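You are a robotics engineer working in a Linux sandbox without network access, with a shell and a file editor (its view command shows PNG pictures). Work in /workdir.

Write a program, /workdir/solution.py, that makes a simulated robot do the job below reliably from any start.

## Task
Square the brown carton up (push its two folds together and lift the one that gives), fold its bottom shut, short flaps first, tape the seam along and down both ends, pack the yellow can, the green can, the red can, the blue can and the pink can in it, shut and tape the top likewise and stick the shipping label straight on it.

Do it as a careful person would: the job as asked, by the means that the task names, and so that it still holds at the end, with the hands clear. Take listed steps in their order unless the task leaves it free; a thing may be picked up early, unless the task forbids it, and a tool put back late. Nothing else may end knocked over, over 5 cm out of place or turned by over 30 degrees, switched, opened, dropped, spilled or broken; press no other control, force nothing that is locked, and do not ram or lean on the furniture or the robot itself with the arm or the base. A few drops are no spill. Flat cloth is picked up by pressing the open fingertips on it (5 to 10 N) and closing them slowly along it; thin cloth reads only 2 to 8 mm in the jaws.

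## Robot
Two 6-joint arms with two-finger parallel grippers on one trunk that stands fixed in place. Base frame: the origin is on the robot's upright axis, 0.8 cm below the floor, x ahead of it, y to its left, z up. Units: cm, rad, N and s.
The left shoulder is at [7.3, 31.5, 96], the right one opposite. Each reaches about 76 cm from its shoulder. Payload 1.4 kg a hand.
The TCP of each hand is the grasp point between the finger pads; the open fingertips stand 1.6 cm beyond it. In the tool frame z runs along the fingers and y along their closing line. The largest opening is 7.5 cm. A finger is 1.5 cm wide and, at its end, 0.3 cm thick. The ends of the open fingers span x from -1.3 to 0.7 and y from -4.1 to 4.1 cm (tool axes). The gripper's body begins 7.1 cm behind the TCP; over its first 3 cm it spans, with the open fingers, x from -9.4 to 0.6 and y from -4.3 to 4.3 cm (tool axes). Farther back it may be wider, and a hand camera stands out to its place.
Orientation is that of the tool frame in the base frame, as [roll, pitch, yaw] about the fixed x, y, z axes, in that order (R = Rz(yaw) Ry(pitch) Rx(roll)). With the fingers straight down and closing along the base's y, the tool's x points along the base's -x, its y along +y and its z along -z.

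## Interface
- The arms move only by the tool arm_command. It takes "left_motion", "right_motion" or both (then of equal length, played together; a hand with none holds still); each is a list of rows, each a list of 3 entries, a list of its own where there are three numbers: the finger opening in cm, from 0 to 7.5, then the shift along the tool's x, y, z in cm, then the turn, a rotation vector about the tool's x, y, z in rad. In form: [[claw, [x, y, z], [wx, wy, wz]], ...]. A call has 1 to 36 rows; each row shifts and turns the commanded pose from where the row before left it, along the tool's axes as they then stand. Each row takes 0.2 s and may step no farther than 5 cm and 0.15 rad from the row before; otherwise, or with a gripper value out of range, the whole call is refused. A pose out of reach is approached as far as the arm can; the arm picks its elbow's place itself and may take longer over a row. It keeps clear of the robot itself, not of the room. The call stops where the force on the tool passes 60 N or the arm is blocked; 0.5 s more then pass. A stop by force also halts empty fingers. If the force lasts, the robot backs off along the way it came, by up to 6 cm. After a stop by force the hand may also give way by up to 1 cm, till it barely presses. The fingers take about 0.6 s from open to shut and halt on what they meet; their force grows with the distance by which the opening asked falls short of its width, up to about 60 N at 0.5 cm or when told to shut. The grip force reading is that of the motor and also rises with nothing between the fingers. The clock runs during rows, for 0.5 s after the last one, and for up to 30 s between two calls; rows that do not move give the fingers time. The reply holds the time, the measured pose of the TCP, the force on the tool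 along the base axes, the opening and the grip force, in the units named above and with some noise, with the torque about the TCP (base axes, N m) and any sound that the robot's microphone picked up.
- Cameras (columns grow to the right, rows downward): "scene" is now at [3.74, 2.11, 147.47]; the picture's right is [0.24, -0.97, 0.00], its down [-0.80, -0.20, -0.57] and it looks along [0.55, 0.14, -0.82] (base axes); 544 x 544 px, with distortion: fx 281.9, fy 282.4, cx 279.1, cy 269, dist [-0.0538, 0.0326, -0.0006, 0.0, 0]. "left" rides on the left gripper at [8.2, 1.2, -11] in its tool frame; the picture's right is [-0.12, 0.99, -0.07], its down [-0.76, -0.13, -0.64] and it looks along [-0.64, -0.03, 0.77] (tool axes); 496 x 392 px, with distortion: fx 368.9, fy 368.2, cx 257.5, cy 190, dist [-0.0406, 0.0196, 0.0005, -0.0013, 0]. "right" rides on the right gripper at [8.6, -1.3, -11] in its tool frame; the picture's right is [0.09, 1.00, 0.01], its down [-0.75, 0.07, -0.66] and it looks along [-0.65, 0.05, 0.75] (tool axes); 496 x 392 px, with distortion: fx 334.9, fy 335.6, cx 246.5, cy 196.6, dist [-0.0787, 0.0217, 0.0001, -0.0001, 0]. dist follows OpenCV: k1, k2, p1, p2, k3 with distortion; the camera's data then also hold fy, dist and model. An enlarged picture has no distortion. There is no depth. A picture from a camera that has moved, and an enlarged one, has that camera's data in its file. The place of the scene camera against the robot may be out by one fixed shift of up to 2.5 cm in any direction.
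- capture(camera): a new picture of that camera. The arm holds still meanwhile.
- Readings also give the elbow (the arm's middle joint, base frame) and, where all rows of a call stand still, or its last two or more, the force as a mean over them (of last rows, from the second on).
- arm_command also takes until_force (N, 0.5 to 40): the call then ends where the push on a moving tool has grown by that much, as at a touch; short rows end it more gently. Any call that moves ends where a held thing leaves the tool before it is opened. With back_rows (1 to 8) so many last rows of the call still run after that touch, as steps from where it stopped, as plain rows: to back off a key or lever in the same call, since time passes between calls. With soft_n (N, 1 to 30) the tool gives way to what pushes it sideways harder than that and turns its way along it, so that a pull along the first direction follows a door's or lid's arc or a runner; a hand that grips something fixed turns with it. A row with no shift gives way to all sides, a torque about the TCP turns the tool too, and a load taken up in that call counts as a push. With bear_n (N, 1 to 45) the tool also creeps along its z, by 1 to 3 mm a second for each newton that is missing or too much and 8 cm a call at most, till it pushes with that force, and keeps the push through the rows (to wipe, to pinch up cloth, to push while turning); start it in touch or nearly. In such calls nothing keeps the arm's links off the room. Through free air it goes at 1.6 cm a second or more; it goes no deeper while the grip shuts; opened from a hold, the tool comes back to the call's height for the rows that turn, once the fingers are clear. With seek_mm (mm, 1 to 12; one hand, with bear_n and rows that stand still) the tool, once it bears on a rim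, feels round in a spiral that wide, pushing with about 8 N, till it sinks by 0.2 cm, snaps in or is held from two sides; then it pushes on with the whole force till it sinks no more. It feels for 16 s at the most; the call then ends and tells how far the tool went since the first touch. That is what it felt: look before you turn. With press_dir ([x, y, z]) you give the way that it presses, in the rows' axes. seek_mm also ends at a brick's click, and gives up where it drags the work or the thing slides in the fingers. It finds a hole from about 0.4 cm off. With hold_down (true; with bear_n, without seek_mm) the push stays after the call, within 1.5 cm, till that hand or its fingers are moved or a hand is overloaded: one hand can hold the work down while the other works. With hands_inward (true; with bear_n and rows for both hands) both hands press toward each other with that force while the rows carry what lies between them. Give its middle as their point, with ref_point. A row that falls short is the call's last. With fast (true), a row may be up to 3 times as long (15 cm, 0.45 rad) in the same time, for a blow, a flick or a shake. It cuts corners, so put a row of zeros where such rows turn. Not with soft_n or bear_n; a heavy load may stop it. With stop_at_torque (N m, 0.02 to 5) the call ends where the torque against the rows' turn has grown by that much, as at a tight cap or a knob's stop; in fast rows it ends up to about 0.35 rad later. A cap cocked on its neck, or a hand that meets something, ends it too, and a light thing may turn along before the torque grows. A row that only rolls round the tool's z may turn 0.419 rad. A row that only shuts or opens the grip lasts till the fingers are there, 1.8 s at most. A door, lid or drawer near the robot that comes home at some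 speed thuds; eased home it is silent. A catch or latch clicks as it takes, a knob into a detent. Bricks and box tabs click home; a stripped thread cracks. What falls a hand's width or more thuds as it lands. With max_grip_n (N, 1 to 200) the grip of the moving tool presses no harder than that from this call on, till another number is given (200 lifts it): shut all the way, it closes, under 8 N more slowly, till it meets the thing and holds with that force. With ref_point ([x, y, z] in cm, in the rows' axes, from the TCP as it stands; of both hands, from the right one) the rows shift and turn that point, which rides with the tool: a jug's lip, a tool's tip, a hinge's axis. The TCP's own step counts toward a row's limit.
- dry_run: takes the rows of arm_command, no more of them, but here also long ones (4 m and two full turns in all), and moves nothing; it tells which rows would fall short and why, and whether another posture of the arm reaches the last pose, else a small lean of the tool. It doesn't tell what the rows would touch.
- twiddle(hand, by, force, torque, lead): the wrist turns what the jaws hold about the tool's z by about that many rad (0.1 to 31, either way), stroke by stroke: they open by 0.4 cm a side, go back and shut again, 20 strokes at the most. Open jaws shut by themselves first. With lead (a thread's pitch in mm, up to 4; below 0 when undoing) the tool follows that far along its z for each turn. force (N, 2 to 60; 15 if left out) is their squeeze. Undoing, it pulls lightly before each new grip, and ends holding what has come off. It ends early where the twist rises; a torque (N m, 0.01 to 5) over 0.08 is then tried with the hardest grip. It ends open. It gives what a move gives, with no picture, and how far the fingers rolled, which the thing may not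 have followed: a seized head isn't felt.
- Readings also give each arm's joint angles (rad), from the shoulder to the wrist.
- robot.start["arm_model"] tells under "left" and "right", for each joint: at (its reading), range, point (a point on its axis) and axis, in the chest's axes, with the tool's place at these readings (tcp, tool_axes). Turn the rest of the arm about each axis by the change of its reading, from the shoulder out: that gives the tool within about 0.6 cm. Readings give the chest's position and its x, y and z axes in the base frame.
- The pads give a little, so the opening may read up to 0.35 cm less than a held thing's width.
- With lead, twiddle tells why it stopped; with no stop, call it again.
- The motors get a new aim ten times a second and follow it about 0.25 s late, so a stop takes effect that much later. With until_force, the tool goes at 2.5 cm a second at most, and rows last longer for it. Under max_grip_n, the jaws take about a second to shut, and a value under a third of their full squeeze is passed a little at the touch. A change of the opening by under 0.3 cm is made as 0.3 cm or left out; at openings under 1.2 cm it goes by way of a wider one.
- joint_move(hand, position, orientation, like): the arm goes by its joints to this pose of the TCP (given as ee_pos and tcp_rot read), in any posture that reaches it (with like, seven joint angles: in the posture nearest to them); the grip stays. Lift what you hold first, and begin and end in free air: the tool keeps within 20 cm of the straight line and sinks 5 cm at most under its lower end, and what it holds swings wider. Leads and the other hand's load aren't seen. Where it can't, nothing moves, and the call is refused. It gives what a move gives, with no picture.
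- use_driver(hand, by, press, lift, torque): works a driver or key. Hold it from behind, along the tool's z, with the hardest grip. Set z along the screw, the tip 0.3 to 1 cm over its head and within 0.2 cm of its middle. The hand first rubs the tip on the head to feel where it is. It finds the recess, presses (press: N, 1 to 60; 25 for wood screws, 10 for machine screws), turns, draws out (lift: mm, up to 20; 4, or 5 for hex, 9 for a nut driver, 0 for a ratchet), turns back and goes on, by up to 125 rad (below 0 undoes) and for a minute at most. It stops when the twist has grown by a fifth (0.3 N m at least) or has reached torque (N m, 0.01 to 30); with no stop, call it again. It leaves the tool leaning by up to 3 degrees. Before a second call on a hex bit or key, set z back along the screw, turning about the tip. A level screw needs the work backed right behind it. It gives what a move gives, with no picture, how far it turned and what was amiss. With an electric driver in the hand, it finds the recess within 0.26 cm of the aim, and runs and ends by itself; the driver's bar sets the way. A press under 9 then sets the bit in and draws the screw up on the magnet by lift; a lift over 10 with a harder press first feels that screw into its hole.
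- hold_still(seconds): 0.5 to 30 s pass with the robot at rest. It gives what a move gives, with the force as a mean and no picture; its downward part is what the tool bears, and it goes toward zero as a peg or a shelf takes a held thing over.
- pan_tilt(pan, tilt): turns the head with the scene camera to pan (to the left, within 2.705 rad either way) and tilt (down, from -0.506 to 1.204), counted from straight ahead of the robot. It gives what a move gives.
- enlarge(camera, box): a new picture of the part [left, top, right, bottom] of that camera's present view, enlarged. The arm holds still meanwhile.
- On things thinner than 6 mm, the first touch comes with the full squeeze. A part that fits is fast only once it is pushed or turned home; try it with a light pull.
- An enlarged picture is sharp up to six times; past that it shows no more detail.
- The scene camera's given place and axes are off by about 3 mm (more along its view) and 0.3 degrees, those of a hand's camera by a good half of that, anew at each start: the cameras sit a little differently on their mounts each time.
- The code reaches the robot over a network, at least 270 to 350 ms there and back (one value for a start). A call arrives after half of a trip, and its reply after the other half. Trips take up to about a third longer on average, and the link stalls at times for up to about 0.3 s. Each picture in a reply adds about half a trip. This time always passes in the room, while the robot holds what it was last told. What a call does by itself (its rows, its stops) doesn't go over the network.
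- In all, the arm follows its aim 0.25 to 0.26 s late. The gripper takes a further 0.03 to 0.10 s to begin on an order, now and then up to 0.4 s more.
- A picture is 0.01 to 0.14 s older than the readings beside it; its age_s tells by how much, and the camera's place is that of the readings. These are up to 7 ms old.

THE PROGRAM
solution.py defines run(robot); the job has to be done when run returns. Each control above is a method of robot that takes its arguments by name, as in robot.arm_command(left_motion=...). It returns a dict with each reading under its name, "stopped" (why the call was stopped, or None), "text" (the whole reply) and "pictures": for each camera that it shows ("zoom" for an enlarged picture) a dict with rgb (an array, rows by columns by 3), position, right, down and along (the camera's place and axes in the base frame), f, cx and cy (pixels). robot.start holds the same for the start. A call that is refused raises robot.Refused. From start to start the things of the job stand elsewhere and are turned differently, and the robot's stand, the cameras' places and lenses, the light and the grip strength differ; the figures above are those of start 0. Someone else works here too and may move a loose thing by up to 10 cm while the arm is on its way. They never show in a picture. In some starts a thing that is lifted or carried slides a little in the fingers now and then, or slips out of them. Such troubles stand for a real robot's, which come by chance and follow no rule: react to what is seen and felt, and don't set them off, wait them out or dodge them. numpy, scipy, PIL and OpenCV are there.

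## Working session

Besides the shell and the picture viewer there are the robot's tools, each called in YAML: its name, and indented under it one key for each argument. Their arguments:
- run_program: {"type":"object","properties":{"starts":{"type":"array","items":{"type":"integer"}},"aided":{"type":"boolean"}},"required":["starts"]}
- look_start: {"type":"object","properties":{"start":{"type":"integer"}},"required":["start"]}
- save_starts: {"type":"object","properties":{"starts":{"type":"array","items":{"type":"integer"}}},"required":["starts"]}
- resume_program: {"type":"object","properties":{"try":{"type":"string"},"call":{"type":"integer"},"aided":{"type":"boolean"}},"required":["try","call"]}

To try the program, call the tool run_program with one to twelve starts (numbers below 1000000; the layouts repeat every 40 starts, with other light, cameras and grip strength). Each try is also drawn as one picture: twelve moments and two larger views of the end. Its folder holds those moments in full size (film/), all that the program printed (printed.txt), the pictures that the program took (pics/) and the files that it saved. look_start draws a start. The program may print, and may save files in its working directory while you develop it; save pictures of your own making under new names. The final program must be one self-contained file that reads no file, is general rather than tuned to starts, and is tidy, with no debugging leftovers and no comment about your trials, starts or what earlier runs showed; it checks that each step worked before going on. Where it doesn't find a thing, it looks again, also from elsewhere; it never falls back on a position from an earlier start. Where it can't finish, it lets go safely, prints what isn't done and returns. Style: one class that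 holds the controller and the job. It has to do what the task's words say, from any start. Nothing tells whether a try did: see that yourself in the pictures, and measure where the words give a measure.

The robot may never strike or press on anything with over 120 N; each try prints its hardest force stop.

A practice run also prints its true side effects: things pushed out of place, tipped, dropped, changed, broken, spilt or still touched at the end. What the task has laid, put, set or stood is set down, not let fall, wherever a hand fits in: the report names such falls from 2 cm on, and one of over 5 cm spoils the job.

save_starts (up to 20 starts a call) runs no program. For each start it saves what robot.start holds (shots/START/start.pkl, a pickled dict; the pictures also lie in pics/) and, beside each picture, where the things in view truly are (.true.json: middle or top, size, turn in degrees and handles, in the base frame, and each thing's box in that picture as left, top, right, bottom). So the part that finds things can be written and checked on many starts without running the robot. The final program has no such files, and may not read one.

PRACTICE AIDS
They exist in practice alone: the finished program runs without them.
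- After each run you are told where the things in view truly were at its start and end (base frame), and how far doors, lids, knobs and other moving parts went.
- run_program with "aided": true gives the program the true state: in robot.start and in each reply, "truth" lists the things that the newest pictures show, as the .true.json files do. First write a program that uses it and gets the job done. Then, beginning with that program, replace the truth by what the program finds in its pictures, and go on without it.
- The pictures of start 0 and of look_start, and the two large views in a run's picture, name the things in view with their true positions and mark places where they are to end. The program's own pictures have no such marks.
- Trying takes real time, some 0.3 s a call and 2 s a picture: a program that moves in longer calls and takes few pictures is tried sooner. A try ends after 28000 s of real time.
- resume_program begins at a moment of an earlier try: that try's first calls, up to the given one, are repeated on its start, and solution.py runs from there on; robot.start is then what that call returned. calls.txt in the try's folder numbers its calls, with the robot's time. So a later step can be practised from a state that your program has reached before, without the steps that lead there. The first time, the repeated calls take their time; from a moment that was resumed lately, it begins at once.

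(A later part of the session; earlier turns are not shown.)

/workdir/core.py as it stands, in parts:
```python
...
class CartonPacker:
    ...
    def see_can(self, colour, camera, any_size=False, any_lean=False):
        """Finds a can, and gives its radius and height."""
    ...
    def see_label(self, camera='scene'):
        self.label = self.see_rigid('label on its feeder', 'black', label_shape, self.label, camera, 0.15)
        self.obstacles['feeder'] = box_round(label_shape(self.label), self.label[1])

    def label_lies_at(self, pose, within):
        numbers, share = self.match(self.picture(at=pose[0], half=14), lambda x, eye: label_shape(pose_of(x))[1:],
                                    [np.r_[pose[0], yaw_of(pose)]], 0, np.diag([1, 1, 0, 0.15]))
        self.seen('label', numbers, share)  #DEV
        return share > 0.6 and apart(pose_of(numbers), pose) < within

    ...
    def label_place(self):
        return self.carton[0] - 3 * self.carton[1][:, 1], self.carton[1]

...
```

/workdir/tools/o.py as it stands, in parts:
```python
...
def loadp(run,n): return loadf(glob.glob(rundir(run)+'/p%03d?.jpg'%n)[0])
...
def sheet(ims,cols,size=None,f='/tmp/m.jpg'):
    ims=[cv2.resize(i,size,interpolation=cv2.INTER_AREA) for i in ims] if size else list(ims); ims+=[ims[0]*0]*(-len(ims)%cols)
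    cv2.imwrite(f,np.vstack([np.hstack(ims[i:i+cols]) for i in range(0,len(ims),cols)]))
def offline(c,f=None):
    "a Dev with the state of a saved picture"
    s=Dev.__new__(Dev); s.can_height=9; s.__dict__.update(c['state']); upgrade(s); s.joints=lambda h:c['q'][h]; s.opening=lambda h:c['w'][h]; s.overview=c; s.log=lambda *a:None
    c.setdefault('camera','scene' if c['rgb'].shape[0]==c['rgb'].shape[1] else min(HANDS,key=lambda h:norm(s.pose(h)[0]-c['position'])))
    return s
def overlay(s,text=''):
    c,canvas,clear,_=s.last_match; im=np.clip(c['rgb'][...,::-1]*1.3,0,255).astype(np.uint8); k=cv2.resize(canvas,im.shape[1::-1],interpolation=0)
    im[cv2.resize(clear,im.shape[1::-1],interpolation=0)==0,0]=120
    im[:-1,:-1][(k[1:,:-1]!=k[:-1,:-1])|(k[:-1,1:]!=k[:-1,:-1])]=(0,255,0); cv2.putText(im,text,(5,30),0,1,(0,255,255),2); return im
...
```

run_program:
  starts: [240,241,243,244,245,246,247,248,249,250,251,252]
  aided: true

```text
start 240: the program ran to its end; ended at 1239 s after 556 calls; force stops 0; side effects: none; picture: runs/106_start240/film.png
truly, at the start (base frame, cm): brown carton middle [52.3, 9.4, 74.9], turned -113.0 degrees; yellow can middle [70.8, 23.1, 78.9], turned -8.0 degrees; brown carton inside top [47.7, 11.4, 82.6], turned -113.0 degrees; green can middle [45.0, 26.4, 78.9], turned 112.0 degrees; red can middle [62.0, 33.3, 78.9], turned -85.0 degrees; blue can middle [42.2, 44.9, 78.9], turned -5.0 degrees; pink can middle [60.8, 46.1, 78.9], turned 63.0 degrees; shipping label middle [74.8, -23.0, 82.3], turned -119.0 degrees; brown carton back bottom flap middle [37.8, -0.7, 75.9], turned to 0.0 degrees (shut 90.0, open 0.0); brown carton right bottom flap middle [37.0, -3.6, 75.2], turned to -0.0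 degrees (shut 90.0, open 0.0); brown carton back wall middle [46.5, -4.4, 75.9], turned to 178.0 degrees (shut 90.0, open 0.0); brown carton left bottom flap middle [45.2, 15.7, 75.6], turned to 0.0 degrees (shut 90.0, open 0.0); brown carton front bottom flap middle [43.7, 13.1, 74.9], turned to 0.0 degrees (shut 90.0, open 0.0); brown carton back top flap middle [55.1, -8.0, 75.9], turned to 0.0 degrees (shut 90.0, open 0.0); brown carton left wall middle [53.5, 12.2, 75.6], turned to 2.0 degrees (shut 90.0, open 0.0); brown carton front top flap middle [60.9, 5.8, 74.9], turned to 0.0 degrees (shut 90.0, open 0.0)
truly, at the end (base frame, cm): brown carton middle [41.5, -7.7, 80.5], turned 169.0 degrees; yellow can middle [48.2, -4.0, 79.6], turned -5.0 degrees; green can middle [41.7, -2.9, 79.3], turned -25.0 degrees; red can middle [34.7, -1.8, 79.7], turned -55.0 degrees; blue can middle [46.7, 3.3, 79.6], turned -25.0 degrees; pink can middle [38.9, 4.9, 79.6], turned 112.0 degrees; shipping label middle [41.8, -2.8, 86.3], turned -100.0 degrees; red tape gun middle [47.3, -33.4, 77.7], turned -20.0 degrees
truly, parts that move: brown carton back bottom flap turns from 90 (shut) to 0 (open) degrees: 0 at the start, -13.7 to 90.5 on the way, 90 at the end; brown carton right bottom flap turns from 90 (shut) to 0 (open) degrees: -0 at the start, -7.2 to 160.4 on the way, 89.7 at the end; brown carton back wall turns from 90 (shut) to 0 (open) degrees: 178 at the start, 45 to 178 on the way, 92.6 at the end; brown carton left bottom flap turns from 90 (shut) to 0 (open) degrees: 0 at the start, -0.3 to 161.5 on the way, 89.7 at the end; brown carton front bottom flap turns from 90 (shut) to 0 (open) degrees: 0 at the start, -12.1 to 90.5 on the way, 90 at the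 end; brown carton back top flap turns from 90 (shut) to 0 (open) degrees: 0 at the start, -13.2 to 90.3 on the way, 90.2 at the end; brown carton left wall turns from 90 (shut) to 0 (open) degrees: 2 at the start, 2 to 135 on the way, 87.4 at the end; brown carton front top flap turns from 90 (shut) to 0 (open) degrees: 0 at the start, -13.1 to 90.3 on the way, 90.2 at the end
The carton is packed, taped and labelled.

start 241: the program ran to its end; ended at 884 s after 476 calls; force stops 0; side effects: none; picture: runs/106_start241/film.png
truly, at the start (base frame, cm): yellow can middle [44.6, 42.0, 78.8], turned 10.0 degrees; brown carton inside top [31.3, 4.0, 82.2], turned -75.0 degrees; green can middle [54.4, 36.8, 78.8], turned 45.0 degrees; red can middle [36.0, 34.3, 78.8], turned -176.0 degrees; blue can middle [57.5, 14.4, 78.8], turned 140.0 degrees; pink can middle [21.4, 27.6, 78.8], turned -117.0 degrees; shipping label middle [55.8, -27.5, 81.9], turned -105.0 degrees; red tape gun middle [34.7, -33.9, 77.3], turned -69.0 degrees; brown carton right bottom flap middle [32.0, -14.4, 74.8], turned to -0.0 degrees (shut 90.0, open 0.0); brown carton back bottom flap middle [30.9, -11.6, 75.5], turned to 0.0 degrees (shut 90.0, open 0.0); label feeder middle [58.3, -28.1, 78.1], turned -105.0 degrees; brown carton right wall middle [40.7, -12.1, 74.8], turned to 2.0 degrees (shut 90.0, open 0.0); brown carton back wall middle [39.9, -9.2, 75.5], turned to 178.0 degrees (shut 90.0, open 0.0); brown carton back top flap middle [49.0, -6.8, 75.5], turned to 0.0 degrees (shut 90.0, open 0.0)
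truly, at the end (base frame, cm): brown carton middle [35.6, 1.5, 80.1], turned 162.0 degrees; yellow can middle [37.2, 51.6, 78.8], turned -49.0 degrees; brown carton inside top [38.0, 8.8, 75.1], turned 162.0 degrees; green can middle [33.2, 45.3, 78.8], turned -16.0 degrees; red can middle [23.0, 42.0, 78.8], turned -65.0 degrees; blue can middle [51.4, 51.9, 78.8], turned 139.0 degrees; pink can middle [21.4, 27.6, 78.8], turned -117.0 degrees; shipping label middle [55.8, -27.5, 81.9], turned -105.0 degrees; red tape gun middle [34.6, -33.9, 77.3], turned -69.0 degrees; brown carton back top flap middle [39.7, 16.3, 89.5], turned to -0.5 degrees (shut 90.0, open 0.0); brown carton right top flap middle [27.5, 12.1, 89.1], turned to 0.5 degrees (shut 90.0, open 0.0); brown carton back wall middle [39.7, 16.3, 80.1], turned to 92.6 degrees (shut 90.0, open 0.0)
truly, parts that move: brown carton right bottom flap turns from 90 (shut) to 0 (open) degrees: -0 at the start, -6.2 to 161.8 on the way, 90.6 at the end; brown carton back bottom flap turns from 90 (shut) to 0 (open) degrees: 0 at the start, -13.4 to 90.4 on the way, 90.3 at the end; brown carton right wall turns from 90 (shut) to 0 (open) degrees: 2 at the start, 2 to 135 on the way, 87.4 at the end; brown carton back wall turns from 90 (shut) to 0 (open) degrees: 178 at the start, 45 to 178 on the way, 92.6 at the end; brown carton back top flap turns from 90 (shut) to 0 (open) degrees: 0 at the start, -1 to 2.7 on the way, -0.5 at the end; brown carton left top flap turns from 90 (shut) to 0 (open) degrees: 0 at the start, -0.4 to 0 on the way, -0.4 at the end; brown carton front top flap turns from 90 (shut) to 0 (open) degrees: 0 at the start, -1.8 to 2.6 on the way, 1.3 at the end; brown carton left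 wall turns from 90 (shut) to 0 (open) degrees: 2 at the start, 2 to 135 on the way, 87.4 at the end
Trying again: the flat carton does not slide.
Trying again: the yellow can is not where it seemed to be.
Trying again: the yellow can is not where it seemed to be.
Trying again: the yellow can is not where it seemed to be.
Stopped: the yellow can is not where it seemed to be. Not done: packing the cans, folding the top shut, taping the top, putting the tape gun back, sticking the label on.

start 243: the program ran to its end; ended at 1252 s after 564 calls; force stops 0; side effects: none; picture: runs/106_start243/film.png
truly, at the start (base frame, cm): brown carton middle [39.9, 15.5, 74.3], turned -94.0 degrees; yellow can middle [30.1, 47.1, 78.6], turned 27.0 degrees; brown carton inside top [34.9, 15.8, 82.0], turned -94.0 degrees; green can middle [57.2, 35.0, 78.6], turned -155.0 degrees; red can middle [44.7, 58.0, 78.6], turned 126.0 degrees; blue can middle [54.5, 47.5, 78.6], turned -72.0 degrees; pink can middle [40.9, 37.7, 78.6], turned -18.0 degrees; shipping label middle [64.4, -17.0, 81.6], turned -91.0 degrees; brown carton back bottom flap middle [29.6, 1.1, 75.2], turned to 0.0 degrees (shut 90.0, open 0.0); brown carton back wall middle [38.9, 0.5, 75.2], turned to 178.0 degrees (shut 90.0, open 0.0); brown carton front bottom flap middle [30.5, 16.1, 74.3], turned to 0.0 degrees (shut 90.0, open 0.0); brown carton left bottom flap middle [31.1, 19.1, 74.9], turned to 0.0 degrees (shut 90.0, open 0.0); brown carton back top flap middle [48.3, -0.1, 75.2], turned to 0.0 degrees (shut 90.0, open 0.0); brown carton left wall middle [40.1, 18.5, 74.9], turned to 2.0 degrees (shut 90.0, open 0.0); brown carton front top flap middle [49.3, 14.9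, 74.3], turned to 0.0 degrees (shut 90.0, open 0.0); brown carton left top flap middle [49.1, 17.9, 74.9], turned to 0.0 degrees (shut 90.0, open 0.0)
truly, at the end (base frame, cm): brown carton middle [44.9, -0.8, 79.9], turned -160.0 degrees; yellow can middle [48.3, 5.3, 79.3], turned 84.0 degrees; brown carton inside top [42.2, 6.4, 74.9], turned -160.0 degrees; green can middle [42.4, 3.0, 79.0], turned -90.0 degrees; red can middle [36.0, 0.2, 79.3], turned -78.0 degrees; blue can middle [43.9, 11.4, 79.3], turned 170.0 degrees; pink can middle [36.2, 8.9, 79.3], turned 113.0 degrees; shipping label middle [42.7, 3.3, 85.7], turned -69.0 degrees; red tape gun middle [45.0, -29.2, 77.0], turned -123.0 degrees
truly, parts that move: brown carton back bottom flap turns from 90 (shut) to 0 (open) degrees: 0 at the start, -12.3 to 90.5 on the way, 90 at the end; brown carton back wall turns from 90 (shut) to 0 (open) degrees: 178 at the start, 45 to 178 on the way, 92.6 at the end; brown carton front bottom flap turns from 90 (shut) to 0 (open) degrees: 0 at the start, -13.3 to 90.5 on the way, 90 at the end; brown carton left bottom flap turns from 90 (shut) to 0 (open) degrees: 0 at the start, -1.4 to 161.4 on the way, 89.7 at the end; brown carton back top flap turns from 90 (shut) to 0 (open) degrees: 0 at the start, -13.6 to 90.3 on the way, 90.2 at the end; brown carton left wall turns from 90 (shut) to 0 (open) degrees: 2 at the start, 2 to 135 on the way, 87.4 at the end; brown carton front top flap turns from 90 (shut) to 0 (open) degrees: 0 at the start, -12.7 to 90.3 on the way, 90.2 at the end; brown carton left top flap turns from 90 (shut) to 0 (open) degrees: 0 at the start, -1.1 to 97.9 on the way, 89.9 at the end
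Trying again: the blue can slipped out of the hand.
The carton is packed, taped and labelled.

start 244: the program ran to its end; ended at 1253 s after 565 calls; force stops 0; side effects: none; picture: runs/106_start244/film.png
truly, at the start (base frame, cm): brown carton middle [44.4, 3.4, 73.3], turned -74.0 degrees; yellow can middle [65.2, 25.2, 77.4], turned 109.0 degrees; brown carton inside top [39.7, 2.0, 81.0], turned -74.0 degrees; green can middle [46.4, 25.7, 77.4], turned -167.0 degrees; red can middle [43.1, 51.0, 77.4], turned -74.0 degrees; blue can middle [43.5, 36.7, 77.4], turned 105.0 degrees; pink can middle [65.1, 2.0, 77.4], turned -148.0 degrees; shipping label middle [59.0, -32.7, 80.7], turned -112.0 degrees; red tape gun middle [36.8, -39.0, 76.1], turned -72.0 degrees; brown carton left wall middle [43.6, 6.3, 74.0], turned to 2.0 degrees (shut 90.0, open 0.0); brown carton left bottom flap middle [35.0, 3.7, 74.0], turned to 0.0 degrees (shut 90.0, open 0.0); brown carton right bottom flap middle [40.9, -16.4, 73.6], turned to -0.0 degrees (shut 90.0, open 0.0); brown carton left top flap middle [52.2, 8.8, 74.0], turned to 0.0 degrees (shut 90.0, open 0.0); brown carton back bottom flap middle [39.6, -13.6, 74.2], turned to 0.0 degrees (shut 90.0, open 0.0); brown carton front bottom flap middle [35.4, 0.7, 73.3], turned to 0.0 degrees (shut 90.0, open 0.0); label feeder middle [61.4, -33.7, 76.9], turned -112.0 degrees
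truly, at the end (base frame, cm): brown carton middle [39.9, -7.8, 78.9], turned 165.0 degrees; yellow can middle [47.2, -4.4, 78.1], turned 98.0 degrees; green can middle [40.3, -3.1, 77.8], turned 60.0 degrees; red can middle [33.6, -1.5, 78.2], turned -67.0 degrees; pink can middle [38.1, 3.9, 78.1], turned 65.0 degrees; shipping label middle [59.0, -32.7, 80.7], turned -112.0 degrees; red tape gun middle [36.1, -39.2, 76.1], turned -72.0 degrees; label feeder middle [61.4, -33.7, 76.9], turned -112.0 degrees
truly, parts that move: brown carton left wall turns from 90 (shut) to 0 (open) degrees: 2 at the start, 2 to 135 on the way, 87.4 at the end; brown carton left bottom flap turns from 90 (shut) to 0 (open) degrees: 0 at the start, -0.1 to 161.6 on the way, 89.7 at the end; brown carton right bottom flap turns from 90 (shut) to 0 (open) degrees: -0 at the start, -6.8 to 161 on the way, 89.7 at the end; brown carton left top flap turns from 90 (shut) to 0 (open) degrees: 0 at the start, -1.2 to 101.5 on the way, 90 at the end; brown carton back bottom flap turns from 90 (shut) to 0 (open) degrees: 0 at the start, -12.9 to 90.5 on the way, 90 at the end; brown carton front bottom flap turns from 90 (shut) to 0 (open) degrees: 0 at the start, -13.3 to 90.5 on the way, 90 at the end; brown carton back wall turns from 90 (shut) to 0 (open) degrees: 178 at the start, 45 to 178 on the way, 92.6 at the end; brown carton front top flap turns from 90 (shut) to 0 (open) degrees: 0 at the start, -12.8 to 90.3 on the way, 90.3 at the end
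Trying again: a move failed: out of reach.
Trying again: a move failed: out of reach.
Stopped: a move failed: out of reach. Not done: sticking the label on.

start 245: the program ran to its end; ended at 1322 s after 606 calls; force stops 0; side effects: none; picture: runs/106_start245/film.png
truly, at the start (base frame, cm): brown carton middle [37.8, 4.3, 73.3], turned -36.0 degrees; yellow can middle [59.3, 34.1, 77.7], turned -52.0 degrees; brown carton inside top [34.9, 0.3, 81.0], turned -36.0 degrees; green can middle [55.3, 25.5, 77.7], turned 121.0 degrees; red can middle [58.0, 10.5, 77.7], turned 145.0 degrees; blue can middle [32.6, 46.6, 77.7], turned -113.0 degrees; pink can middle [41.3, 21.9, 77.7], turned -26.0 degrees; shipping label middle [50.1, -35.6, 80.6], turned -124.0 degrees; brown carton left bottom flap middle [30.1, -1.1, 73.9], turned to 0.0 degrees (shut 90.0, open 0.0); brown carton front bottom flap middle [32.3, -3.2, 73.3], turned to 0.0 degrees (shut 90.0, open 0.0); brown carton left wall middle [35.4, 6.1, 73.9], turned to 2.0 degrees (shut 90.0, open 0.0); brown carton back bottom flap middle [44.4, -12.1, 74.2], turned to 0.0 degrees (shut 90.0, open 0.0); brown carton back wall middle [49.9, -4.5, 74.2], turned to 178.0 degrees (shut 90.0, open 0.0); brown carton left top flap middle [40.7, 13.4, 73.9], turned to 0.0 degrees (shut 90.0, open 0.0); brown carton front top flap middle [43.4, 11.9, 73.3], turned to 0.0 degrees (shut 90.0, open 0.0); brown carton back top flap middle [55.5, 3.0, 74.2], turned to 0.0 degrees (shut 90.0, open 0.0)
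truly, at the end (base frame, cm): brown carton middle [39.8, -4.6, 78.8], turned 178.0 degrees; yellow can middle [45.7, -0.8, 78.4], turned -145.0 degrees; brown carton inside top [40.1, 3.0, 73.9], turned 178.0 degrees; green can middle [38.8, -0.8, 78.1], turned -170.0 degrees; red can middle [32.0, -0.6, 78.4], turned -171.0 degrees; blue can middle [43.4, 6.2, 78.4], turned 123.0 degrees; pink can middle [35.7, 7.1, 78.4], turned -30.0 degrees; shipping label middle [50.1, -35.6, 80.6], turned -124.0 degrees; red tape gun middle [30.5, -38.9, 76.0], turned -80.0 degrees; label feeder middle [52.2, -37.0, 76.9], turned -124.0 degrees
truly, parts that move: brown carton left bottom flap turns from 90 (shut) to 0 (open) degrees: 0 at the start, -0.1 to 162.1 on the way, 89.7 at the end; brown carton front bottom flap turns from 90 (shut) to 0 (open) degrees: 0 at the start, -12.3 to 90.6 on the way, 90 at the end; brown carton left wall turns from 90 (shut) to 0 (open) degrees: 2 at the start, 2 to 135 on the way, 87.4 at the end; brown carton back bottom flap turns from 90 (shut) to 0 (open) degrees: 0 at the start, -13.5 to 90.5 on the way, 90 at the end; brown carton back wall turns from 90 (shut) to 0 (open) degrees: 178 at the start, 45 to 178 on the way, 92.6 at the end; brown carton left top flap turns from 90 (shut) to 0 (open) degrees: 0 at the start, -0.8 to 96.3 on the way, 89.9 at the end; brown carton front top flap turns from 90 (shut) to 0 (open) degrees: 0 at the start, -12.8 to 90.3 on the way, 90.2 at the end; brown carton back top flap turns from 90 (shut) to 0 (open) degrees: 0 at the start, -12.9 to 90.3 on the way, 90.2 at the end
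Trying again: the carton does not follow the hands.
Trying again: the label does not lie straight on the carton.
Stopped: the label does not lie straight on the carton. Not done: sticking the label on.

start 246: the program ran to its end; ended at 1216 s after 537 calls; force stops 0; side effects: none; picture: runs/106_start246/film.png
truly, at the start (base frame, cm): brown carton middle [41.2, 3.6, 74.5], turned -91.0 degrees; yellow can middle [44.5, 34.1, 79.1], turned -139.0 degrees; brown carton inside top [36.2, 3.7, 82.2], turned -91.0 degrees; green can middle [62.3, 2.8, 79.1], turned 131.0 degrees; red can middle [65.9, 26.8, 79.1], turned -118.0 degrees; blue can middle [65.2, 15.8, 79.1], turned -171.0 degrees; pink can middle [29.1, 25.1, 79.1], turned -180.0 degrees; shipping label middle [57.9, -34.4, 81.9], turned -82.0 degrees; red tape gun middle [34.1, -36.6, 77.2], turned -83.0 degrees; brown carton left bottom flap middle [32.3, 6.8, 75.2], turned to 0.0 degrees (shut 90.0, open 0.0); brown carton front bottom flap middle [31.8, 3.8, 74.5], turned to 0.0 degrees (shut 90.0, open 0.0); brown carton left wall middle [41.3, 6.6, 75.2], turned to 2.0 degrees (shut 90.0, open 0.0); brown carton right bottom flap middle [31.8, -14.2, 74.8], turned to -0.0 degrees (shut 90.0, open 0.0); brown carton left top flap middle [50.3, 6.4, 75.2], turned to 0.0 degrees (shut 90.0, open 0.0); brown carton right wall middle [40.8, -14.4, 74.8], turned to 2.0 degrees (shut 90.0, open 0.0); brown carton back bottom flap middle [31.5, -11.2, 75.4], turned to 0.0 degrees (shut 90.0, open 0.0)
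truly, at the end (base frame, cm): brown carton middle [40.9, -7.5, 80.1], turned 168.0 degrees; yellow can middle [48.0, -3.3, 79.8], turned 73.0 degrees; green can middle [40.9, -3.3, 79.4], turned -27.0 degrees; red can middle [34.1, -1.6, 79.8], turned 70.0 degrees; blue can middle [45.9, 3.2, 79.8], turned 138.0 degrees; pink can middle [38.2, 4.4, 79.8], turned 38.0 degrees; shipping label middle [41.2, -2.9, 85.8], turned -102.0 degrees; red tape gun middle [33.5, -37.1, 77.2], turned -83.0 degrees; label feeder middle [60.5, -34.0, 78.1], turned -82.0 degrees
truly, parts that move: brown carton left bottom flap turns from 90 (shut) to 0 (open) degrees: 0 at the start, -0.4 to 161 on the way, 89.7 at the end; brown carton front bottom flap turns from 90 (shut) to 0 (open) degrees: 0 at the start, -11.6 to 90.4 on the way, 90 at the end; brown carton left wall turns from 90 (shut) to 0 (open) degrees: 2 at the start, 2 to 135 on the way, 87.4 at the end; brown carton right bottom flap turns from 90 (shut) to 0 (open) degrees: -0 at the start, -7.7 to 160.6 on the way, 89.7 at the end; brown carton left top flap turns from 90 (shut) to 0 (open) degrees: 0 at the start, -1.2 to 94.4 on the way, 89.9 at the end; brown carton right wall turns from 90 (shut) to 0 (open) degrees: 2 at the start, 2 to 135 on the way, 87.4 at the end; brown carton back bottom flap turns from 90 (shut) to 0 (open) degrees: 0 at the start, -13.8 to 90.4 on the way, 90 at the end; brown carton back wall turns from 90 (shut) to 0 (open) degrees: 178 at the start, 45 to 178 on the way, 92.6 at the end
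The carton is packed, taped and labelled.

start 247: the program ran to its end; ended at 1315 s after 619 calls; force stops 0; side effects: none; picture: runs/106_start247/film.png
truly, at the start (base frame, cm): brown carton middle [49.4, 20.3, 73.4], turned -84.0 degrees; brown carton inside top [44.4, 19.8, 81.0], turned -84.0 degrees; green can middle [66.0, 38.5, 77.8], turned 158.0 degrees; red can middle [66.9, 28.9, 77.8], turned -152.0 degrees; blue can middle [48.6, 56.9, 77.8], turned -87.0 degrees; pink can middle [63.0, 48.5, 77.8], turned 120.0 degrees; shipping label middle [65.7, -23.8, 80.7], turned -84.0 degrees; brown carton back bottom flap middle [41.5, 4.5, 74.3], turned to 0.0 degrees (shut 90.0, open 0.0); brown carton right bottom flap middle [42.2, 1.5, 73.6], turned to -0.0 degrees (shut 90.0, open 0.0); brown carton left bottom flap middle [40.1, 22.4, 74.0], turned to 0.0 degrees (shut 90.0, open 0.0); brown carton front bottom flap middle [40.0, 19.4, 73.4], turned to 0.0 degrees (shut 90.0, open 0.0); brown carton back wall middle [50.8, 5.4, 74.3], turned to 178.0 degrees (shut 90.0, open 0.0); brown carton left wall middle [49.1, 23.3, 74.0], turned to 2.0 degrees (shut 90.0, open 0.0); brown carton back top flap middle [60.2, 6.3, 74.3], turned to 0.0 degrees (shut 90.0, open 0.0); red tape gun middle [48.3, -24.7, 76.1], turned -114.0 degrees; brown carton left top flap middle [58.0, 24.2, 74.0], turned to 0.0 degrees (shut 90.0, open 0.0)
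truly, at the end (base frame, cm): brown carton middle [40.9, -7.0, 78.9], turned 164.0 degrees; yellow can middle [47.6, -3.6, 78.6], turned 100.0 degrees; green can middle [41.3, -2.3, 78.2], turned 174.0 degrees; red can middle [34.8, -0.1, 78.6], turned -132.0 degrees; blue can middle [47.3, 3.2, 78.5], turned -164.0 degrees; pink can middle [39.9, 5.8, 78.5], turned 173.0 degrees; shipping label middle [42.0, -2.7, 84.8], turned -105.0 degrees; red tape gun middle [48.6, -28.3, 76.1], turned -114.0 degrees
truly, parts that move: brown carton back bottom flap turns from 90 (shut) to 0 (open) degrees: 0 at the start, -13.4 to 90.5 on the way, 90 at the end; brown carton right bottom flap turns from 90 (shut) to 0 (open) degrees: -0 at the start, -6.6 to 161.3 on the way, 89.7 at the end; brown carton left bottom flap turns from 90 (shut) to 0 (open) degrees: 0 at the start, -0.4 to 162 on the way, 89.7 at the end; brown carton front bottom flap turns from 90 (shut) to 0 (open) degrees: 0 at the start, -13 to 90.5 on the way, 90 at the end; brown carton back wall turns from 90 (shut) to 0 (open) degrees: 178 at the start, 45 to 178 on the way, 92.6 at the end; brown carton left wall turns from 90 (shut) to 0 (open) degrees: 2 at the start, 2 to 135 on the way, 87.4 at the end; brown carton back top flap turns from 90 (shut) to 0 (open) degrees: 0 at the start, -12.9 to 90.3 on the way, 90.2 at the end; brown carton left top flap turns from 90 (shut) to 0 (open) degrees: 0 at the start, -1.1 to 95.6 on the way, 89.9 at the end
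Trying again: the fold does not give.
Trying again: the fold does not give.
The carton is packed, taped and labelled.

start 248: the program ran to its end; ended at 1194 s after 521 calls; force stops 0; side effects: none; picture: runs/106_start248/film.png
truly, at the start (base frame, cm): brown carton middle [39.5, 9.0, 75.0], turned -89.0 degrees; yellow can middle [56.9, 37.2, 79.2], turned 178.0 degrees; brown carton inside top [34.6, 9.0, 82.6], turned -89.0 degrees; green can middle [24.0, 31.6, 79.2], turned 72.0 degrees; red can middle [33.2, 29.1, 79.2], turned 147.0 degrees; blue can middle [55.2, 23.3, 79.2], turned 28.0 degrees; pink can middle [34.8, 39.0, 79.2], turned 38.0 degrees; brown carton back bottom flap middle [30.4, -6.1, 75.9], turned to 0.0 degrees (shut 90.0, open 0.0); brown carton front bottom flap middle [30.1, 8.9, 75.0], turned to 0.0 degrees (shut 90.0, open 0.0); brown carton left bottom flap middle [30.5, 11.9, 75.6], turned to 0.0 degrees (shut 90.0, open 0.0); brown carton back wall middle [39.8, -6.0, 75.9], turned to 178.0 degrees (shut 90.0, open 0.0); brown carton left wall middle [39.5, 12.0, 75.6], turned to 2.0 degrees (shut 90.0, open 0.0); brown carton back top flap middle [49.2, -5.8, 75.9], turned to 0.0 degrees (shut 90.0, open 0.0); brown carton front top flap middle [48.9, 9.2, 75.0], turned to 0.0 degrees (shut 90.0, open 0.0); brown carton left top flap middle [48.5, 12.2, 75.6], turned to 0.0 degrees (shut 90.0, open 0.0); red tape gun middle [34.5, -33.8, 77.7], turned -88.0 degrees
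truly, at the end (base frame, cm): brown carton middle [39.7, -7.3, 80.5], turned 164.0 degrees; yellow can middle [46.5, -3.8, 79.9], turned 66.0 degrees; green can middle [40.4, -2.6, 79.5], turned 66.0 degrees; red can middle [34.0, -0.6, 79.9], turned -133.0 degrees; blue can middle [46.1, 3.0, 79.9], turned -68.0 degrees; pink can middle [38.7, 5.2, 79.9], turned -88.0 degrees; shipping label middle [40.3, -3.0, 86.3], turned -106.0 degrees; red tape gun middle [34.0, -34.1, 77.7], turned -88.0 degrees; label feeder middle [54.9, -36.2, 78.5], turned -89.0 degrees
truly, parts that move: brown carton back bottom flap turns from 90 (shut) to 0 (open) degrees: 0 at the start, -11.8 to 90.4 on the way, 90 at the end; brown carton front bottom flap turns from 90 (shut) to 0 (open) degrees: 0 at the start, -13.7 to 90.4 on the way, 90 at the end; brown carton left bottom flap turns from 90 (shut) to 0 (open) degrees: 0 at the start, -0.7 to 160.9 on the way, 89.7 at the end; brown carton back wall turns from 90 (shut) to 0 (open) degrees: 178 at the start, 45 to 178 on the way, 92.6 at the end; brown carton left wall turns from 90 (shut) to 0 (open) degrees: 2 at the start, 2 to 135 on the way, 87.4 at the end; brown carton back top flap turns from 90 (shut) to 0 (open) degrees: 0 at the start, -12.7 to 90.3 on the way, 90.2 at the end; brown carton front top flap turns from 90 (shut) to 0 (open) degrees: 0 at the start, -13.2 to 90.3 on the way, 90.2 at the end; brown carton left top flap turns from 90 (shut) to 0 (open) degrees: 0 at the start, -1.1 to 99.5 on the way, 89.9 at the end
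The carton is packed, taped and labelled.

start 249: the program ran to its end; ended at 1402 s after 657 calls; force stops 0; side effects: none; picture: runs/106_start249/film.png
truly, at the start (base frame, cm): brown carton middle [40.6, 2.2, 73.5], turned -66.0 degrees; yellow can middle [50.9, 34.1, 77.8], turned -13.0 degrees; brown carton inside top [36.1, 0.2, 81.2], turned -66.0 degrees; green can middle [60.2, 37.1, 77.8], turned 149.0 degrees; red can middle [46.6, 18.7, 77.8], turned 171.0 degrees; blue can middle [63.8, 11.6, 77.8], turned -129.0 degrees; pink can middle [43.0, 37.8, 77.8], turned 167.0 degrees; shipping label middle [54.2, -33.4, 80.8], turned -92.0 degrees; brown carton front bottom flap middle [32.0, -1.5, 73.5], turned to 0.0 degrees (shut 90.0, open 0.0); brown carton left bottom flap middle [31.2, 1.4, 74.2], turned to 0.0 degrees (shut 90.0, open 0.0); brown carton back bottom flap middle [38.0, -15.3, 74.4], turned to 0.0 degrees (shut 90.0, open 0.0); brown carton left wall middle [39.4, 5.0, 74.2], turned to 2.0 degrees (shut 90.0, open 0.0); brown carton back wall middle [46.6, -11.5, 74.4], turned to 178.0 degrees (shut 90.0, open 0.0); brown carton left top flap middle [47.7, 8.6, 74.2], turned to 0.0 degrees (shut 90.0, open 0.0); brown carton front top flap middle [49.2, 6.0, 73.5], turned to 0.0 degrees (shut 90.0, open 0.0); brown carton back top flap middle [55.2, -7.7, 74.4], turned to 0.0 degrees (shut 90.0, open 0.0)
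truly, at the end (base frame, cm): brown carton middle [41.6, -7.5, 79.1], turned 168.0 degrees; yellow can middle [48.1, -4.2, 78.6], turned -54.0 degrees; green can middle [41.3, -3.3, 78.2], turned 160.0 degrees; red can middle [34.4, -2.0, 78.6], turned 39.0 degrees; blue can middle [47.2, 3.7, 78.5], turned 137.0 degrees; pink can middle [39.3, 4.7, 78.6], turned 25.0 degrees; shipping label middle [41.5, -3.0, 84.8], turned -102.0 degrees; red tape gun middle [39.2, -39.1, 76.2], turned -70.0 degrees; label feeder middle [56.8, -33.5, 77.1], turned -92.0 degrees
truly, parts that move: brown carton front bottom flap turns from 90 (shut) to 0 (open) degrees: 0 at the start, -11.6 to 90.4 on the way, 90 at the end; brown carton left bottom flap turns from 90 (shut) to 0 (open) degrees: 0 at the start, -0.7 to 160.8 on the way, 89.7 at the end; brown carton back bottom flap turns from 90 (shut) to 0 (open) degrees: 0 at the start, -14.6 to 90.4 on the way, 90 at the end; brown carton left wall turns from 90 (shut) to 0 (open) degrees: 2 at the start, 2 to 135 on the way, 87.4 at the end; brown carton back wall turns from 90 (shut) to 0 (open) degrees: 178 at the start, 45 to 178 on the way, 92.6 at the end; brown carton left top flap turns from 90 (shut) to 0 (open) degrees: 0 at the start, -0.8 to 97.7 on the way, 89.9 at the end; brown carton front top flap turns from 90 (shut) to 0 (open) degrees: 0 at the start, -13 to 90.5 on the way, 90.2 at the end; brown carton back top flap turns from 90 (shut) to 0 (open) degrees: 0 at the start, -13.8 to 90.3 on the way, 90.2 at the end
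Trying again: the tape did not run from end to end.
Trying again: the blue can slipped out of the hand.
The carton is packed, taped and labelled.

start 250: the program ran to its end; ended at 1230 s after 552 calls; force stops 0; side effects: none; picture: runs/106_start250/film.png
truly, at the start (base frame, cm): brown carton middle [35.3, 6.3, 74.7], turned -106.0 degrees; yellow can middle [48.3, 29.4, 78.7], turned -94.0 degrees; brown carton inside top [30.5, 7.7, 82.4], turned -106.0 degrees; green can middle [35.8, 22.8, 78.7], turned -119.0 degrees; red can middle [61.5, 20.9, 78.7], turned 72.0 degrees; blue can middle [52.0, 38.3, 78.7], turned 172.0 degrees; pink can middle [39.4, 46.6, 78.7], turned 101.0 degrees; brown carton back bottom flap middle [22.0, -5.5, 75.6], turned to 0.0 degrees (shut 90.0, open 0.0); brown carton back wall middle [31.0, -8.1, 75.6], turned to 178.0 degrees (shut 90.0, open 0.0); brown carton front bottom flap middle [26.3, 8.9, 74.7], turned to 0.0 degrees (shut 90.0, open 0.0); brown carton left bottom flap middle [27.5, 11.7, 75.4], turned to 0.0 degrees (shut 90.0, open 0.0); brown carton left wall middle [36.1, 9.1, 75.4], turned to 2.0 degrees (shut 90.0, open 0.0); brown carton back top flap middle [40.0, -10.8, 75.6], turned to 0.0 degrees (shut 90.0, open 0.0); brown carton front top flap middle [44.3, 3.6, 74.7], turned to 0.0 degrees (shut 90.0, open 0.0); brown carton left top flap middle [44.7, 6.6, 75.4], turned to 0.0 degrees (shut 90.0, open 0.0); red tape gun middle [28.9, -35.2, 77.4], turned -87.0 degrees
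truly, at the end (base frame, cm): brown carton middle [45.8, -3.9, 80.3], turned -162.0 degrees; yellow can middle [49.2, 2.7, 79.4], turned -4.0 degrees; green can middle [43.7, -0.3, 79.0], turned 172.0 degrees; red can middle [37.1, -2.6, 79.4], turned -96.0 degrees; blue can middle [43.2, 8.1, 79.3], turned -168.0 degrees; pink can middle [37.5, 5.4, 79.4], turned 60.0 degrees; shipping label middle [44.0, -0.1, 86.1], turned -73.0 degrees; red tape gun middle [28.0, -35.9, 77.4], turned -88.0 degrees; label feeder middle [47.8, -37.0, 78.3], turned -56.0 degrees
truly, parts that move: brown carton back bottom flap turns from 90 (shut) to 0 (open) degrees: 0 at the start, -12.8 to 90.5 on the way, 90 at the end; brown carton back wall turns from 90 (shut) to 0 (open) degrees: 178 at the start, 45 to 178 on the way, 92.6 at the end; brown carton front bottom flap turns from 90 (shut) to 0 (open) degrees: 0 at the start, -12.8 to 90.5 on the way, 90 at the end; brown carton left bottom flap turns from 90 (shut) to 0 (open) degrees: 0 at the start, -0.5 to 162 on the way, 89.7 at the end; brown carton left wall turns from 90 (shut) to 0 (open) degrees: 2 at the start, 2 to 135 on the way, 87.4 at the end; brown carton back top flap turns from 90 (shut) to 0 (open) degrees: 0 at the start, -12.9 to 90.3 on the way, 90.2 at the end; brown carton front top flap turns from 90 (shut) to 0 (open) degrees: 0 at the start, -13.2 to 90.6 on the way, 90.2 at the end; brown carton left top flap turns from 90 (shut) to 0 (open) degrees: 0 at the start, -1.3 to 102.7 on the way, 89.9 at the end
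The carton is packed, taped and labelled.

start 251: the program ran to its end; ended at 1268 s after 569 calls; force stops 0; side effects: none; picture: runs/106_start251/film.png
truly, at the start (base frame, cm): brown carton middle [31.3, 9.9, 73.2], turned -74.0 degrees; yellow can middle [58.6, 5.2, 77.2], turned 13.0 degrees; brown carton inside top [26.5, 8.5, 80.9], turned -74.0 degrees; green can middle [59.2, 35.5, 77.2], turned 51.0 degrees; red can middle [59.4, 19.7, 77.2], turned -120.0 degrees; blue can middle [60.9, -5.7, 77.2], turned 31.0 degrees; pink can middle [40.9, 32.3, 77.2], turned -34.0 degrees; shipping label middle [60.5, -36.2, 80.6], turned -74.0 degrees; red tape gun middle [39.1, -42.7, 75.9], turned -75.0 degrees; label feeder middle [63.0, -35.5, 76.8], turned -74.0 degrees; brown carton back bottom flap middle [26.4, -7.1, 74.1], turned to 0.0 degrees (shut 90.0, open 0.0); brown carton back wall middle [35.4, -4.5, 74.1], turned to 178.0 degrees (shut 90.0, open 0.0)
truly, at the end (base frame, cm): brown carton middle [39.6, -7.3, 78.8], turned 165.0 degrees; yellow can middle [46.3, -3.5, 77.9], turned 59.0 degrees; green can middle [40.6, -2.5, 77.5], turned 93.0 degrees; red can middle [33.3, -0.7, 77.9], turned -94.0 degrees; blue can middle [45.4, 3.1, 77.9], turned -105.0 degrees; pink can middle [38.1, 5.3, 77.9], turned 129.0 degrees; shipping label middle [40.0, -2.8, 84.5], turned -104.0 degrees; red tape gun middle [39.1, -43.5, 75.9], turned -75.0 degrees
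truly, parts that move: brown carton back bottom flap turns from 90 (shut) to 0 (open) degrees: 0 at the start, -12.5 to 90.4 on the way, 90 at the end; brown carton back wall turns from 90 (shut) to 0 (open) degrees: 178 at the start, 45 to 178 on the way, 92.6 at the end; brown carton left top flap turns from 90 (shut) to 0 (open) degrees: 0 at the start, -1.3 to 104 on the way, 89.9 at the end; brown carton left wall turns from 90 (shut) to 0 (open) degrees: 2 at the start, 2 to 135 on the way, 87.4 at the end; brown carton front top flap turns from 90 (shut) to 0 (open) degrees: 0 at the start, -13 to 90.7 on the way, 90.2 at the end; brown carton left bottom flap turns from 90 (shut) to 0 (open) degrees: 0 at the start, -0.2 to 161.4 on the way, 89.7 at the end; brown carton front bottom flap turns from 90 (shut) to 0 (open) degrees: 0 at the start, -13.2 to 90.5 on the way, 90 at the end; brown carton back top flap turns from 90 (shut) to 0 (open) degrees: 0 at the start, -13.2 to 90.3 on the way, 90.2 at the end
Trying again: the pink can slipped out of the hand.
The carton is packed, taped and labelled.

start 252: the program ran to its end; ended at 1202 s after 525 calls; force stops 0; side effects: none; picture: runs/106_start252/film.png
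truly, at the start (base frame, cm): brown carton middle [36.4, 8.4, 74.0], turned -97.0 degrees; yellow can middle [54.5, 35.7, 77.9], turned 81.0 degrees; brown carton inside top [31.5, 9.0, 81.7], turned -97.0 degrees; green can middle [38.1, 37.9, 77.9], turned -135.0 degrees; red can middle [30.1, 40.6, 77.9], turned -71.0 degrees; blue can middle [40.4, 30.1, 77.9], turned 77.0 degrees; pink can middle [30.3, 30.3, 77.9], turned -152.0 degrees; shipping label middle [55.4, -33.8, 81.3], turned -89.0 degrees; brown carton back bottom flap middle [25.2, -5.3, 74.9], turned to 0.0 degrees (shut 90.0, open 0.0); brown carton back wall middle [34.5, -6.5, 74.9], turned to 178.0 degrees (shut 90.0, open 0.0); brown carton front bottom flap middle [27.1, 9.6, 74.0], turned to 0.0 degrees (shut 90.0, open 0.0); brown carton left bottom flap middle [27.8, 12.5, 74.7], turned to 0.0 degrees (shut 90.0, open 0.0); brown carton left wall middle [36.8, 11.4, 74.7], turned to 2.0 degrees (shut 90.0, open 0.0); brown carton back top flap middle [43.8, -7.6, 74.9], turned to 0.0 degrees (shut 90.0, open 0.0); brown carton front top flap middle [45.7, 7.2, 74.0], turned to 0.0 degrees (shut 90.0, open 0.0); brown carton left top flap middle [45.7, 10.3, 74.7], turned to 0.0 degrees (shut 90.0, open 0.0)
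truly, at the end (base frame, cm): brown carton middle [39.6, -7.7, 79.6], turned 164.0 degrees; yellow can middle [46.1, -4.9, 78.6], turned -80.0 degrees; green can middle [39.9, -3.3, 78.3], turned -91.0 degrees; red can middle [33.4, -1.7, 78.7], turned -5.0 degrees; blue can middle [45.9, 2.9, 78.6], turned 51.0 degrees; pink can middle [38.0, 4.7, 78.6], turned 42.0 degrees; shipping label middle [40.1, -3.1, 85.3], turned -105.0 degrees; red tape gun middle [31.5, -37.4, 76.7], turned -82.0 degrees; label feeder middle [57.9, -33.7, 77.6], turned -89.0 degrees
truly, parts that move: brown carton back bottom flap turns from 90 (shut) to 0 (open) degrees: 0 at the start, -14 to 90.5 on the way, 90 at the end; brown carton back wall turns from 90 (shut) to 0 (open) degrees: 178 at the start, 45 to 178 on the way, 92.6 at the end; brown carton front bottom flap turns from 90 (shut) to 0 (open) degrees: 0 at the start, -12.4 to 90.5 on the way, 90 at the end; brown carton left bottom flap turns from 90 (shut) to 0 (open) degrees: 0 at the start, -0.6 to 162.1 on the way, 89.7 at the end; brown carton left wall turns from 90 (shut) to 0 (open) degrees: 2 at the start, 2 to 135 on the way, 87.4 at the end; brown carton back top flap turns from 90 (shut) to 0 (open) degrees: 0 at the start, -13.3 to 90.3 on the way, 90.2 at the end; brown carton front top flap turns from 90 (shut) to 0 (open) degrees: 0 at the start, -13 to 90.4 on the way, 90.2 at the end; brown carton left top flap turns from 90 (shut) to 0 (open) degrees: 0 at the start, -1 to 104.1 on the way, 89.9 at the end
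The carton is packed, taped and labelled.
```

```bash
cd /workdir; grep -n "CHECKPOINT pack_can yellow" runs/106_start241/log.txt | head -1; grep -A12 -m1 "CHECKPOINT pack_can yellow" runs/106_start241/log.txt | sed 's/  */ /g' | cut -c1-130; echo; grep -A10 -m1 "CHECKPOINT lay_label" runs/106_start244/log.txt | sed 's/  */ /g'| cut -c1-230; echo;  grep -A40 -m1 "CHECKPOINT lay_label" runs/106_start245/log.txt | grep -v spill | sed 's/  */ /g'| cut -c1-130
```

```text
173:[352] CHECKPOINT pack_can yellow t 728.8
[352] CHECKPOINT pack_can yellow t 728.8
[354] see yellow can [37.8 51.5 78.9 0. 0. 2.71 8.9 ] 0.92 off [ 0.6 -0.1 -0. 0. ]
[355] see yellow can [37.7 51.6 78.9 0. 0. 2.71 8.9 ] 0.56 off [ 0.5 -0. -0. 0. ]
[357] see yellow can [38.1 51.7 78.9 0. 0. 2.71 8.9 ] 0.02 off [ 0.9 0.1 -0. 0. ]
[357] SEARCH yellow can
[360] see yellow can [37.7 51.6 78.9 0. 0. 2.71 8.9 ] 0.56 off [ 0.5 -0. -0. 0. ]
[360] spill 0.0
[362] see yellow can [38.1 51.8 78.9 0. 0. 2.71 8.9 ] 0.01 off [ 0.9 0.2 -0. 0. ]
[362] SEARCH yellow can
[365] see yellow can [37.7 51.6 78.9 0. 0. 2.71 8.9 ] 0.56 off [ 0.5 -0. -0. 0. ]
[365] spill 0.0
[367] see yellow can [37.9 51.6 78.9 0. 0. 2.71 8.9 ] 0.0 off [ 0.7 -0. -0. 0. ]
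[367] SEARCH yellow can

[518] CHECKPOINT lay_label t 1161.9
[521] see label on its feeder [ 39.9 -11.8 80.8 16. ] 0.68 off [-19.1 20.9 0.1 38.3]
[521] plan [41.71 -0.53 84.78] -14.01 -1 38
[523] see label on its feeder [ 34. -20.4 80.8 -14. ] 0.62 off [-25. 12.3 0.1 7.6]
[524] TEXT right hand out of reach, approached as far as the arm can: row 8 (row 8: the arm would meet the robot's body; short by 1.6 cm and 0.07 rad)
[525] TROUBLE a move failed: out of reach
[533] SEARCH carton
[535] see carton [ 41.7 -0.7 84.8 -14. 92. 90. 78. 100. 100. ] 0.97 T 
[535] spill 0.0
[536] see carton [ 58.4 -2.3 84.8 1. 90. -16. 36. 9. 4. ] 0.87 T 
[536] spill 0.05

[520] CHECKPOINT lay_label t 1100.3
[523] see label on its feeder [ 50.5 -35.9 80.6 -34. ] 0.67 off [ 0.4 -0.3 0. -0.5]
[523] plan [41.6 0.19 84.6 ] -14.83 -1 30
[525] see label on its feeder [ 53.9 -31.1 80.6 -36. ] 0.54 off [ 3.8 4.5 0. -1.6]
[527] see label on its feeder [ 57. -24.8 80.6 -48. ] 0.58 off [ 6.9 10.8 0. -13.6]
[529] see label on its feeder [ 66.4 -24.8 80.6 -51. ] 0.53 off [ 16.3 10.8 0. -17.1]
[531] see label on its feeder [ 65.9 -24.3 80.6 -128. ] 0.57 off [15.8 11.3 0. -4.4]
[531] UNREACHABLE right [ 63.54 -18.23 81.66] [ 0.45 1.55 0.24 1. 2.55 -0.16] -0.12
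[532] LEANT 22.92
[532] UNREACHABLE right [ 69.45 -19.87 81.55] [0.27 1.52 0.24 1.88 2.2 1. ] -2.29
[533] LEANT 22.92
[533] UNREACHABLE right [ 69.49 -19.81 83.03] [0.27 1.5 0.24 1.9 2.2 1. ] -2.3
[534] LEANT 22.92
[536] see label [ 61.5 -15.9 80.6 -135. ] 0.93 off [ 11.4 19.7 0. -11.3]
[538] see carton [ 40.6 3.6 84.6 -12. 93. 90. 90. 90. 90. ] 0.34 T bt90 ft90 lt90 lw87 rt90
[540] see carton [ 39.1 3.6 84.6 -10. 93. 90. 90. 90. 90. ] 0.4 T bt90 ft90 lt90 lw87 rt90
[542] see carton [39.2 3.2 84.6 -9. 93. 90. 90. 90. 90. ] 0.45 T bt90 ft90 lt90 rt90
[550] CHECKPOINT press_label t 1175.5
[569] see label [31. -8.5 84.6 -6. ] 1.0 off [-19.1 27.1 4. 28. ]
[569] TROUBLE the label does not lie straight on the carton
[576] SEARCH carton
[578] see carton [40.3 1.7 84.6 -9. 96. 86. 39. 0. 89. ] 0.95 T 
[579] see carton [ 75.8 19.9 84.6 -10. 93. 45. 13. 40. 30. ] 0.0 T 
[580] see carton [40.3 1.7 84.6 -9. 96. 86. 39. 0. 89. ] 0.95 T 
[580] CHECKPOINT press_label t 1244.8
[599] see label [ 31.9 -8.9 84.6 -10. ] 1.0 off [-18.2 26.7 4. 24.2]
[599] TROUBLE the label does not lie straight on the carton
[599] FAILED | the label does not lie straight on the carton
[606] CHECKPOINT end t 1322.2
```

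```bash
cd /workdir; rm -f /tmp/m.jpg; python3 - <<'E'
import sys; sys.path.insert(0,"/workdir/tools"); from o import *
ims=[]
for r,n,f in (('106_start241',354,lambda s:s.see_can('yellow','left')),('106_start241',355,lambda s:s.see_can('yellow','scene')),('106_start241',357,lambda s:s.see_can('yellow','left')),('106_start244',521,lambda s:s.see_label()),('106_start245',523,lambda s:s.see_label()),('106_start245',525,lambda s:s.see_label()),('106_start245',536,lambda s:s.label_lies_at(s.label,1)),('106_start245',569,lambda s:s.label_lies_at(s.label_place(),1))):
    c=loadp(r,n); s=offline(c); s.picture=lambda *a,**k:c; s.seen=lambda *a:0; s.views=lambda:[]
    try: f(s)
    except RuntimeError: pass
    ims.append(overlay(s,str(n)))
sheet(ims,4,(380,380))
E
grep "see label on" runs/106_start244/log.txt | head -4 | sed 's/  */ /g'; grep "yellow" runs/106_start241/log.txt | head -9 | sed 's/  */ /g' | cut -c1-120
```

```text
[87] see label on its feeder [ 21.4 -31.8 80.6 134. ] 0.73 off [-37.6 0.9 -0.1 -24.3]
[88] see label on its feeder [ 30.9 -54.9 80.6 -64. ] 0.63 off [-28.1 -22.2 -0.1 -42. ]
[89] see label on its feeder [ 47.1 -24.2 80.6 16. ] 0.69 off [-11.9 8.5 -0.1 38.3]
[521] see label on its feeder [ 39.9 -11.8 80.8 16. ] 0.68 off [-19.1 20.9 0.1 38.3]
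[89] SEARCH yellow can
[91] see yellow can [45.1 42. 79.2 0. 0. 2.65 9. ] 0.81 off [0.5 0. 0.1 0. ]
[100] see yellow can [45.2 42.1 79.2 0. 0. 2.69 8.8 ] 0.84 off [ 0.6 0.1 -0.1 0. ]
[104] place [40. 16. 74.67] -90.0 {'gun handle': 1.2, 'feeder': 2.0, 'yellow': -1.1, 'green': -2.4, 'red': -2.4, 'blue':
[106] see yellow can [45.3 42. 79.1 0. 0. 2.71 8.9 ] 0.86 off [ 0.7 0. -0. 0. ]
[352] CHECKPOINT pack_can yellow t 728.8
[354] see yellow can [37.8 51.5 78.9 0. 0. 2.71 8.9 ] 0.92 off [ 0.6 -0.1 -0. 0. ]
[355] see yellow can [37.7 51.6 78.9 0. 0. 2.71 8.9 ] 0.56 off [ 0.5 -0. -0. 0. ]
[357] see yellow can [38.1 51.7 78.9 0. 0. 2.71 8.9 ] 0.02 off [ 0.9 0.1 -0. 0. ]
```

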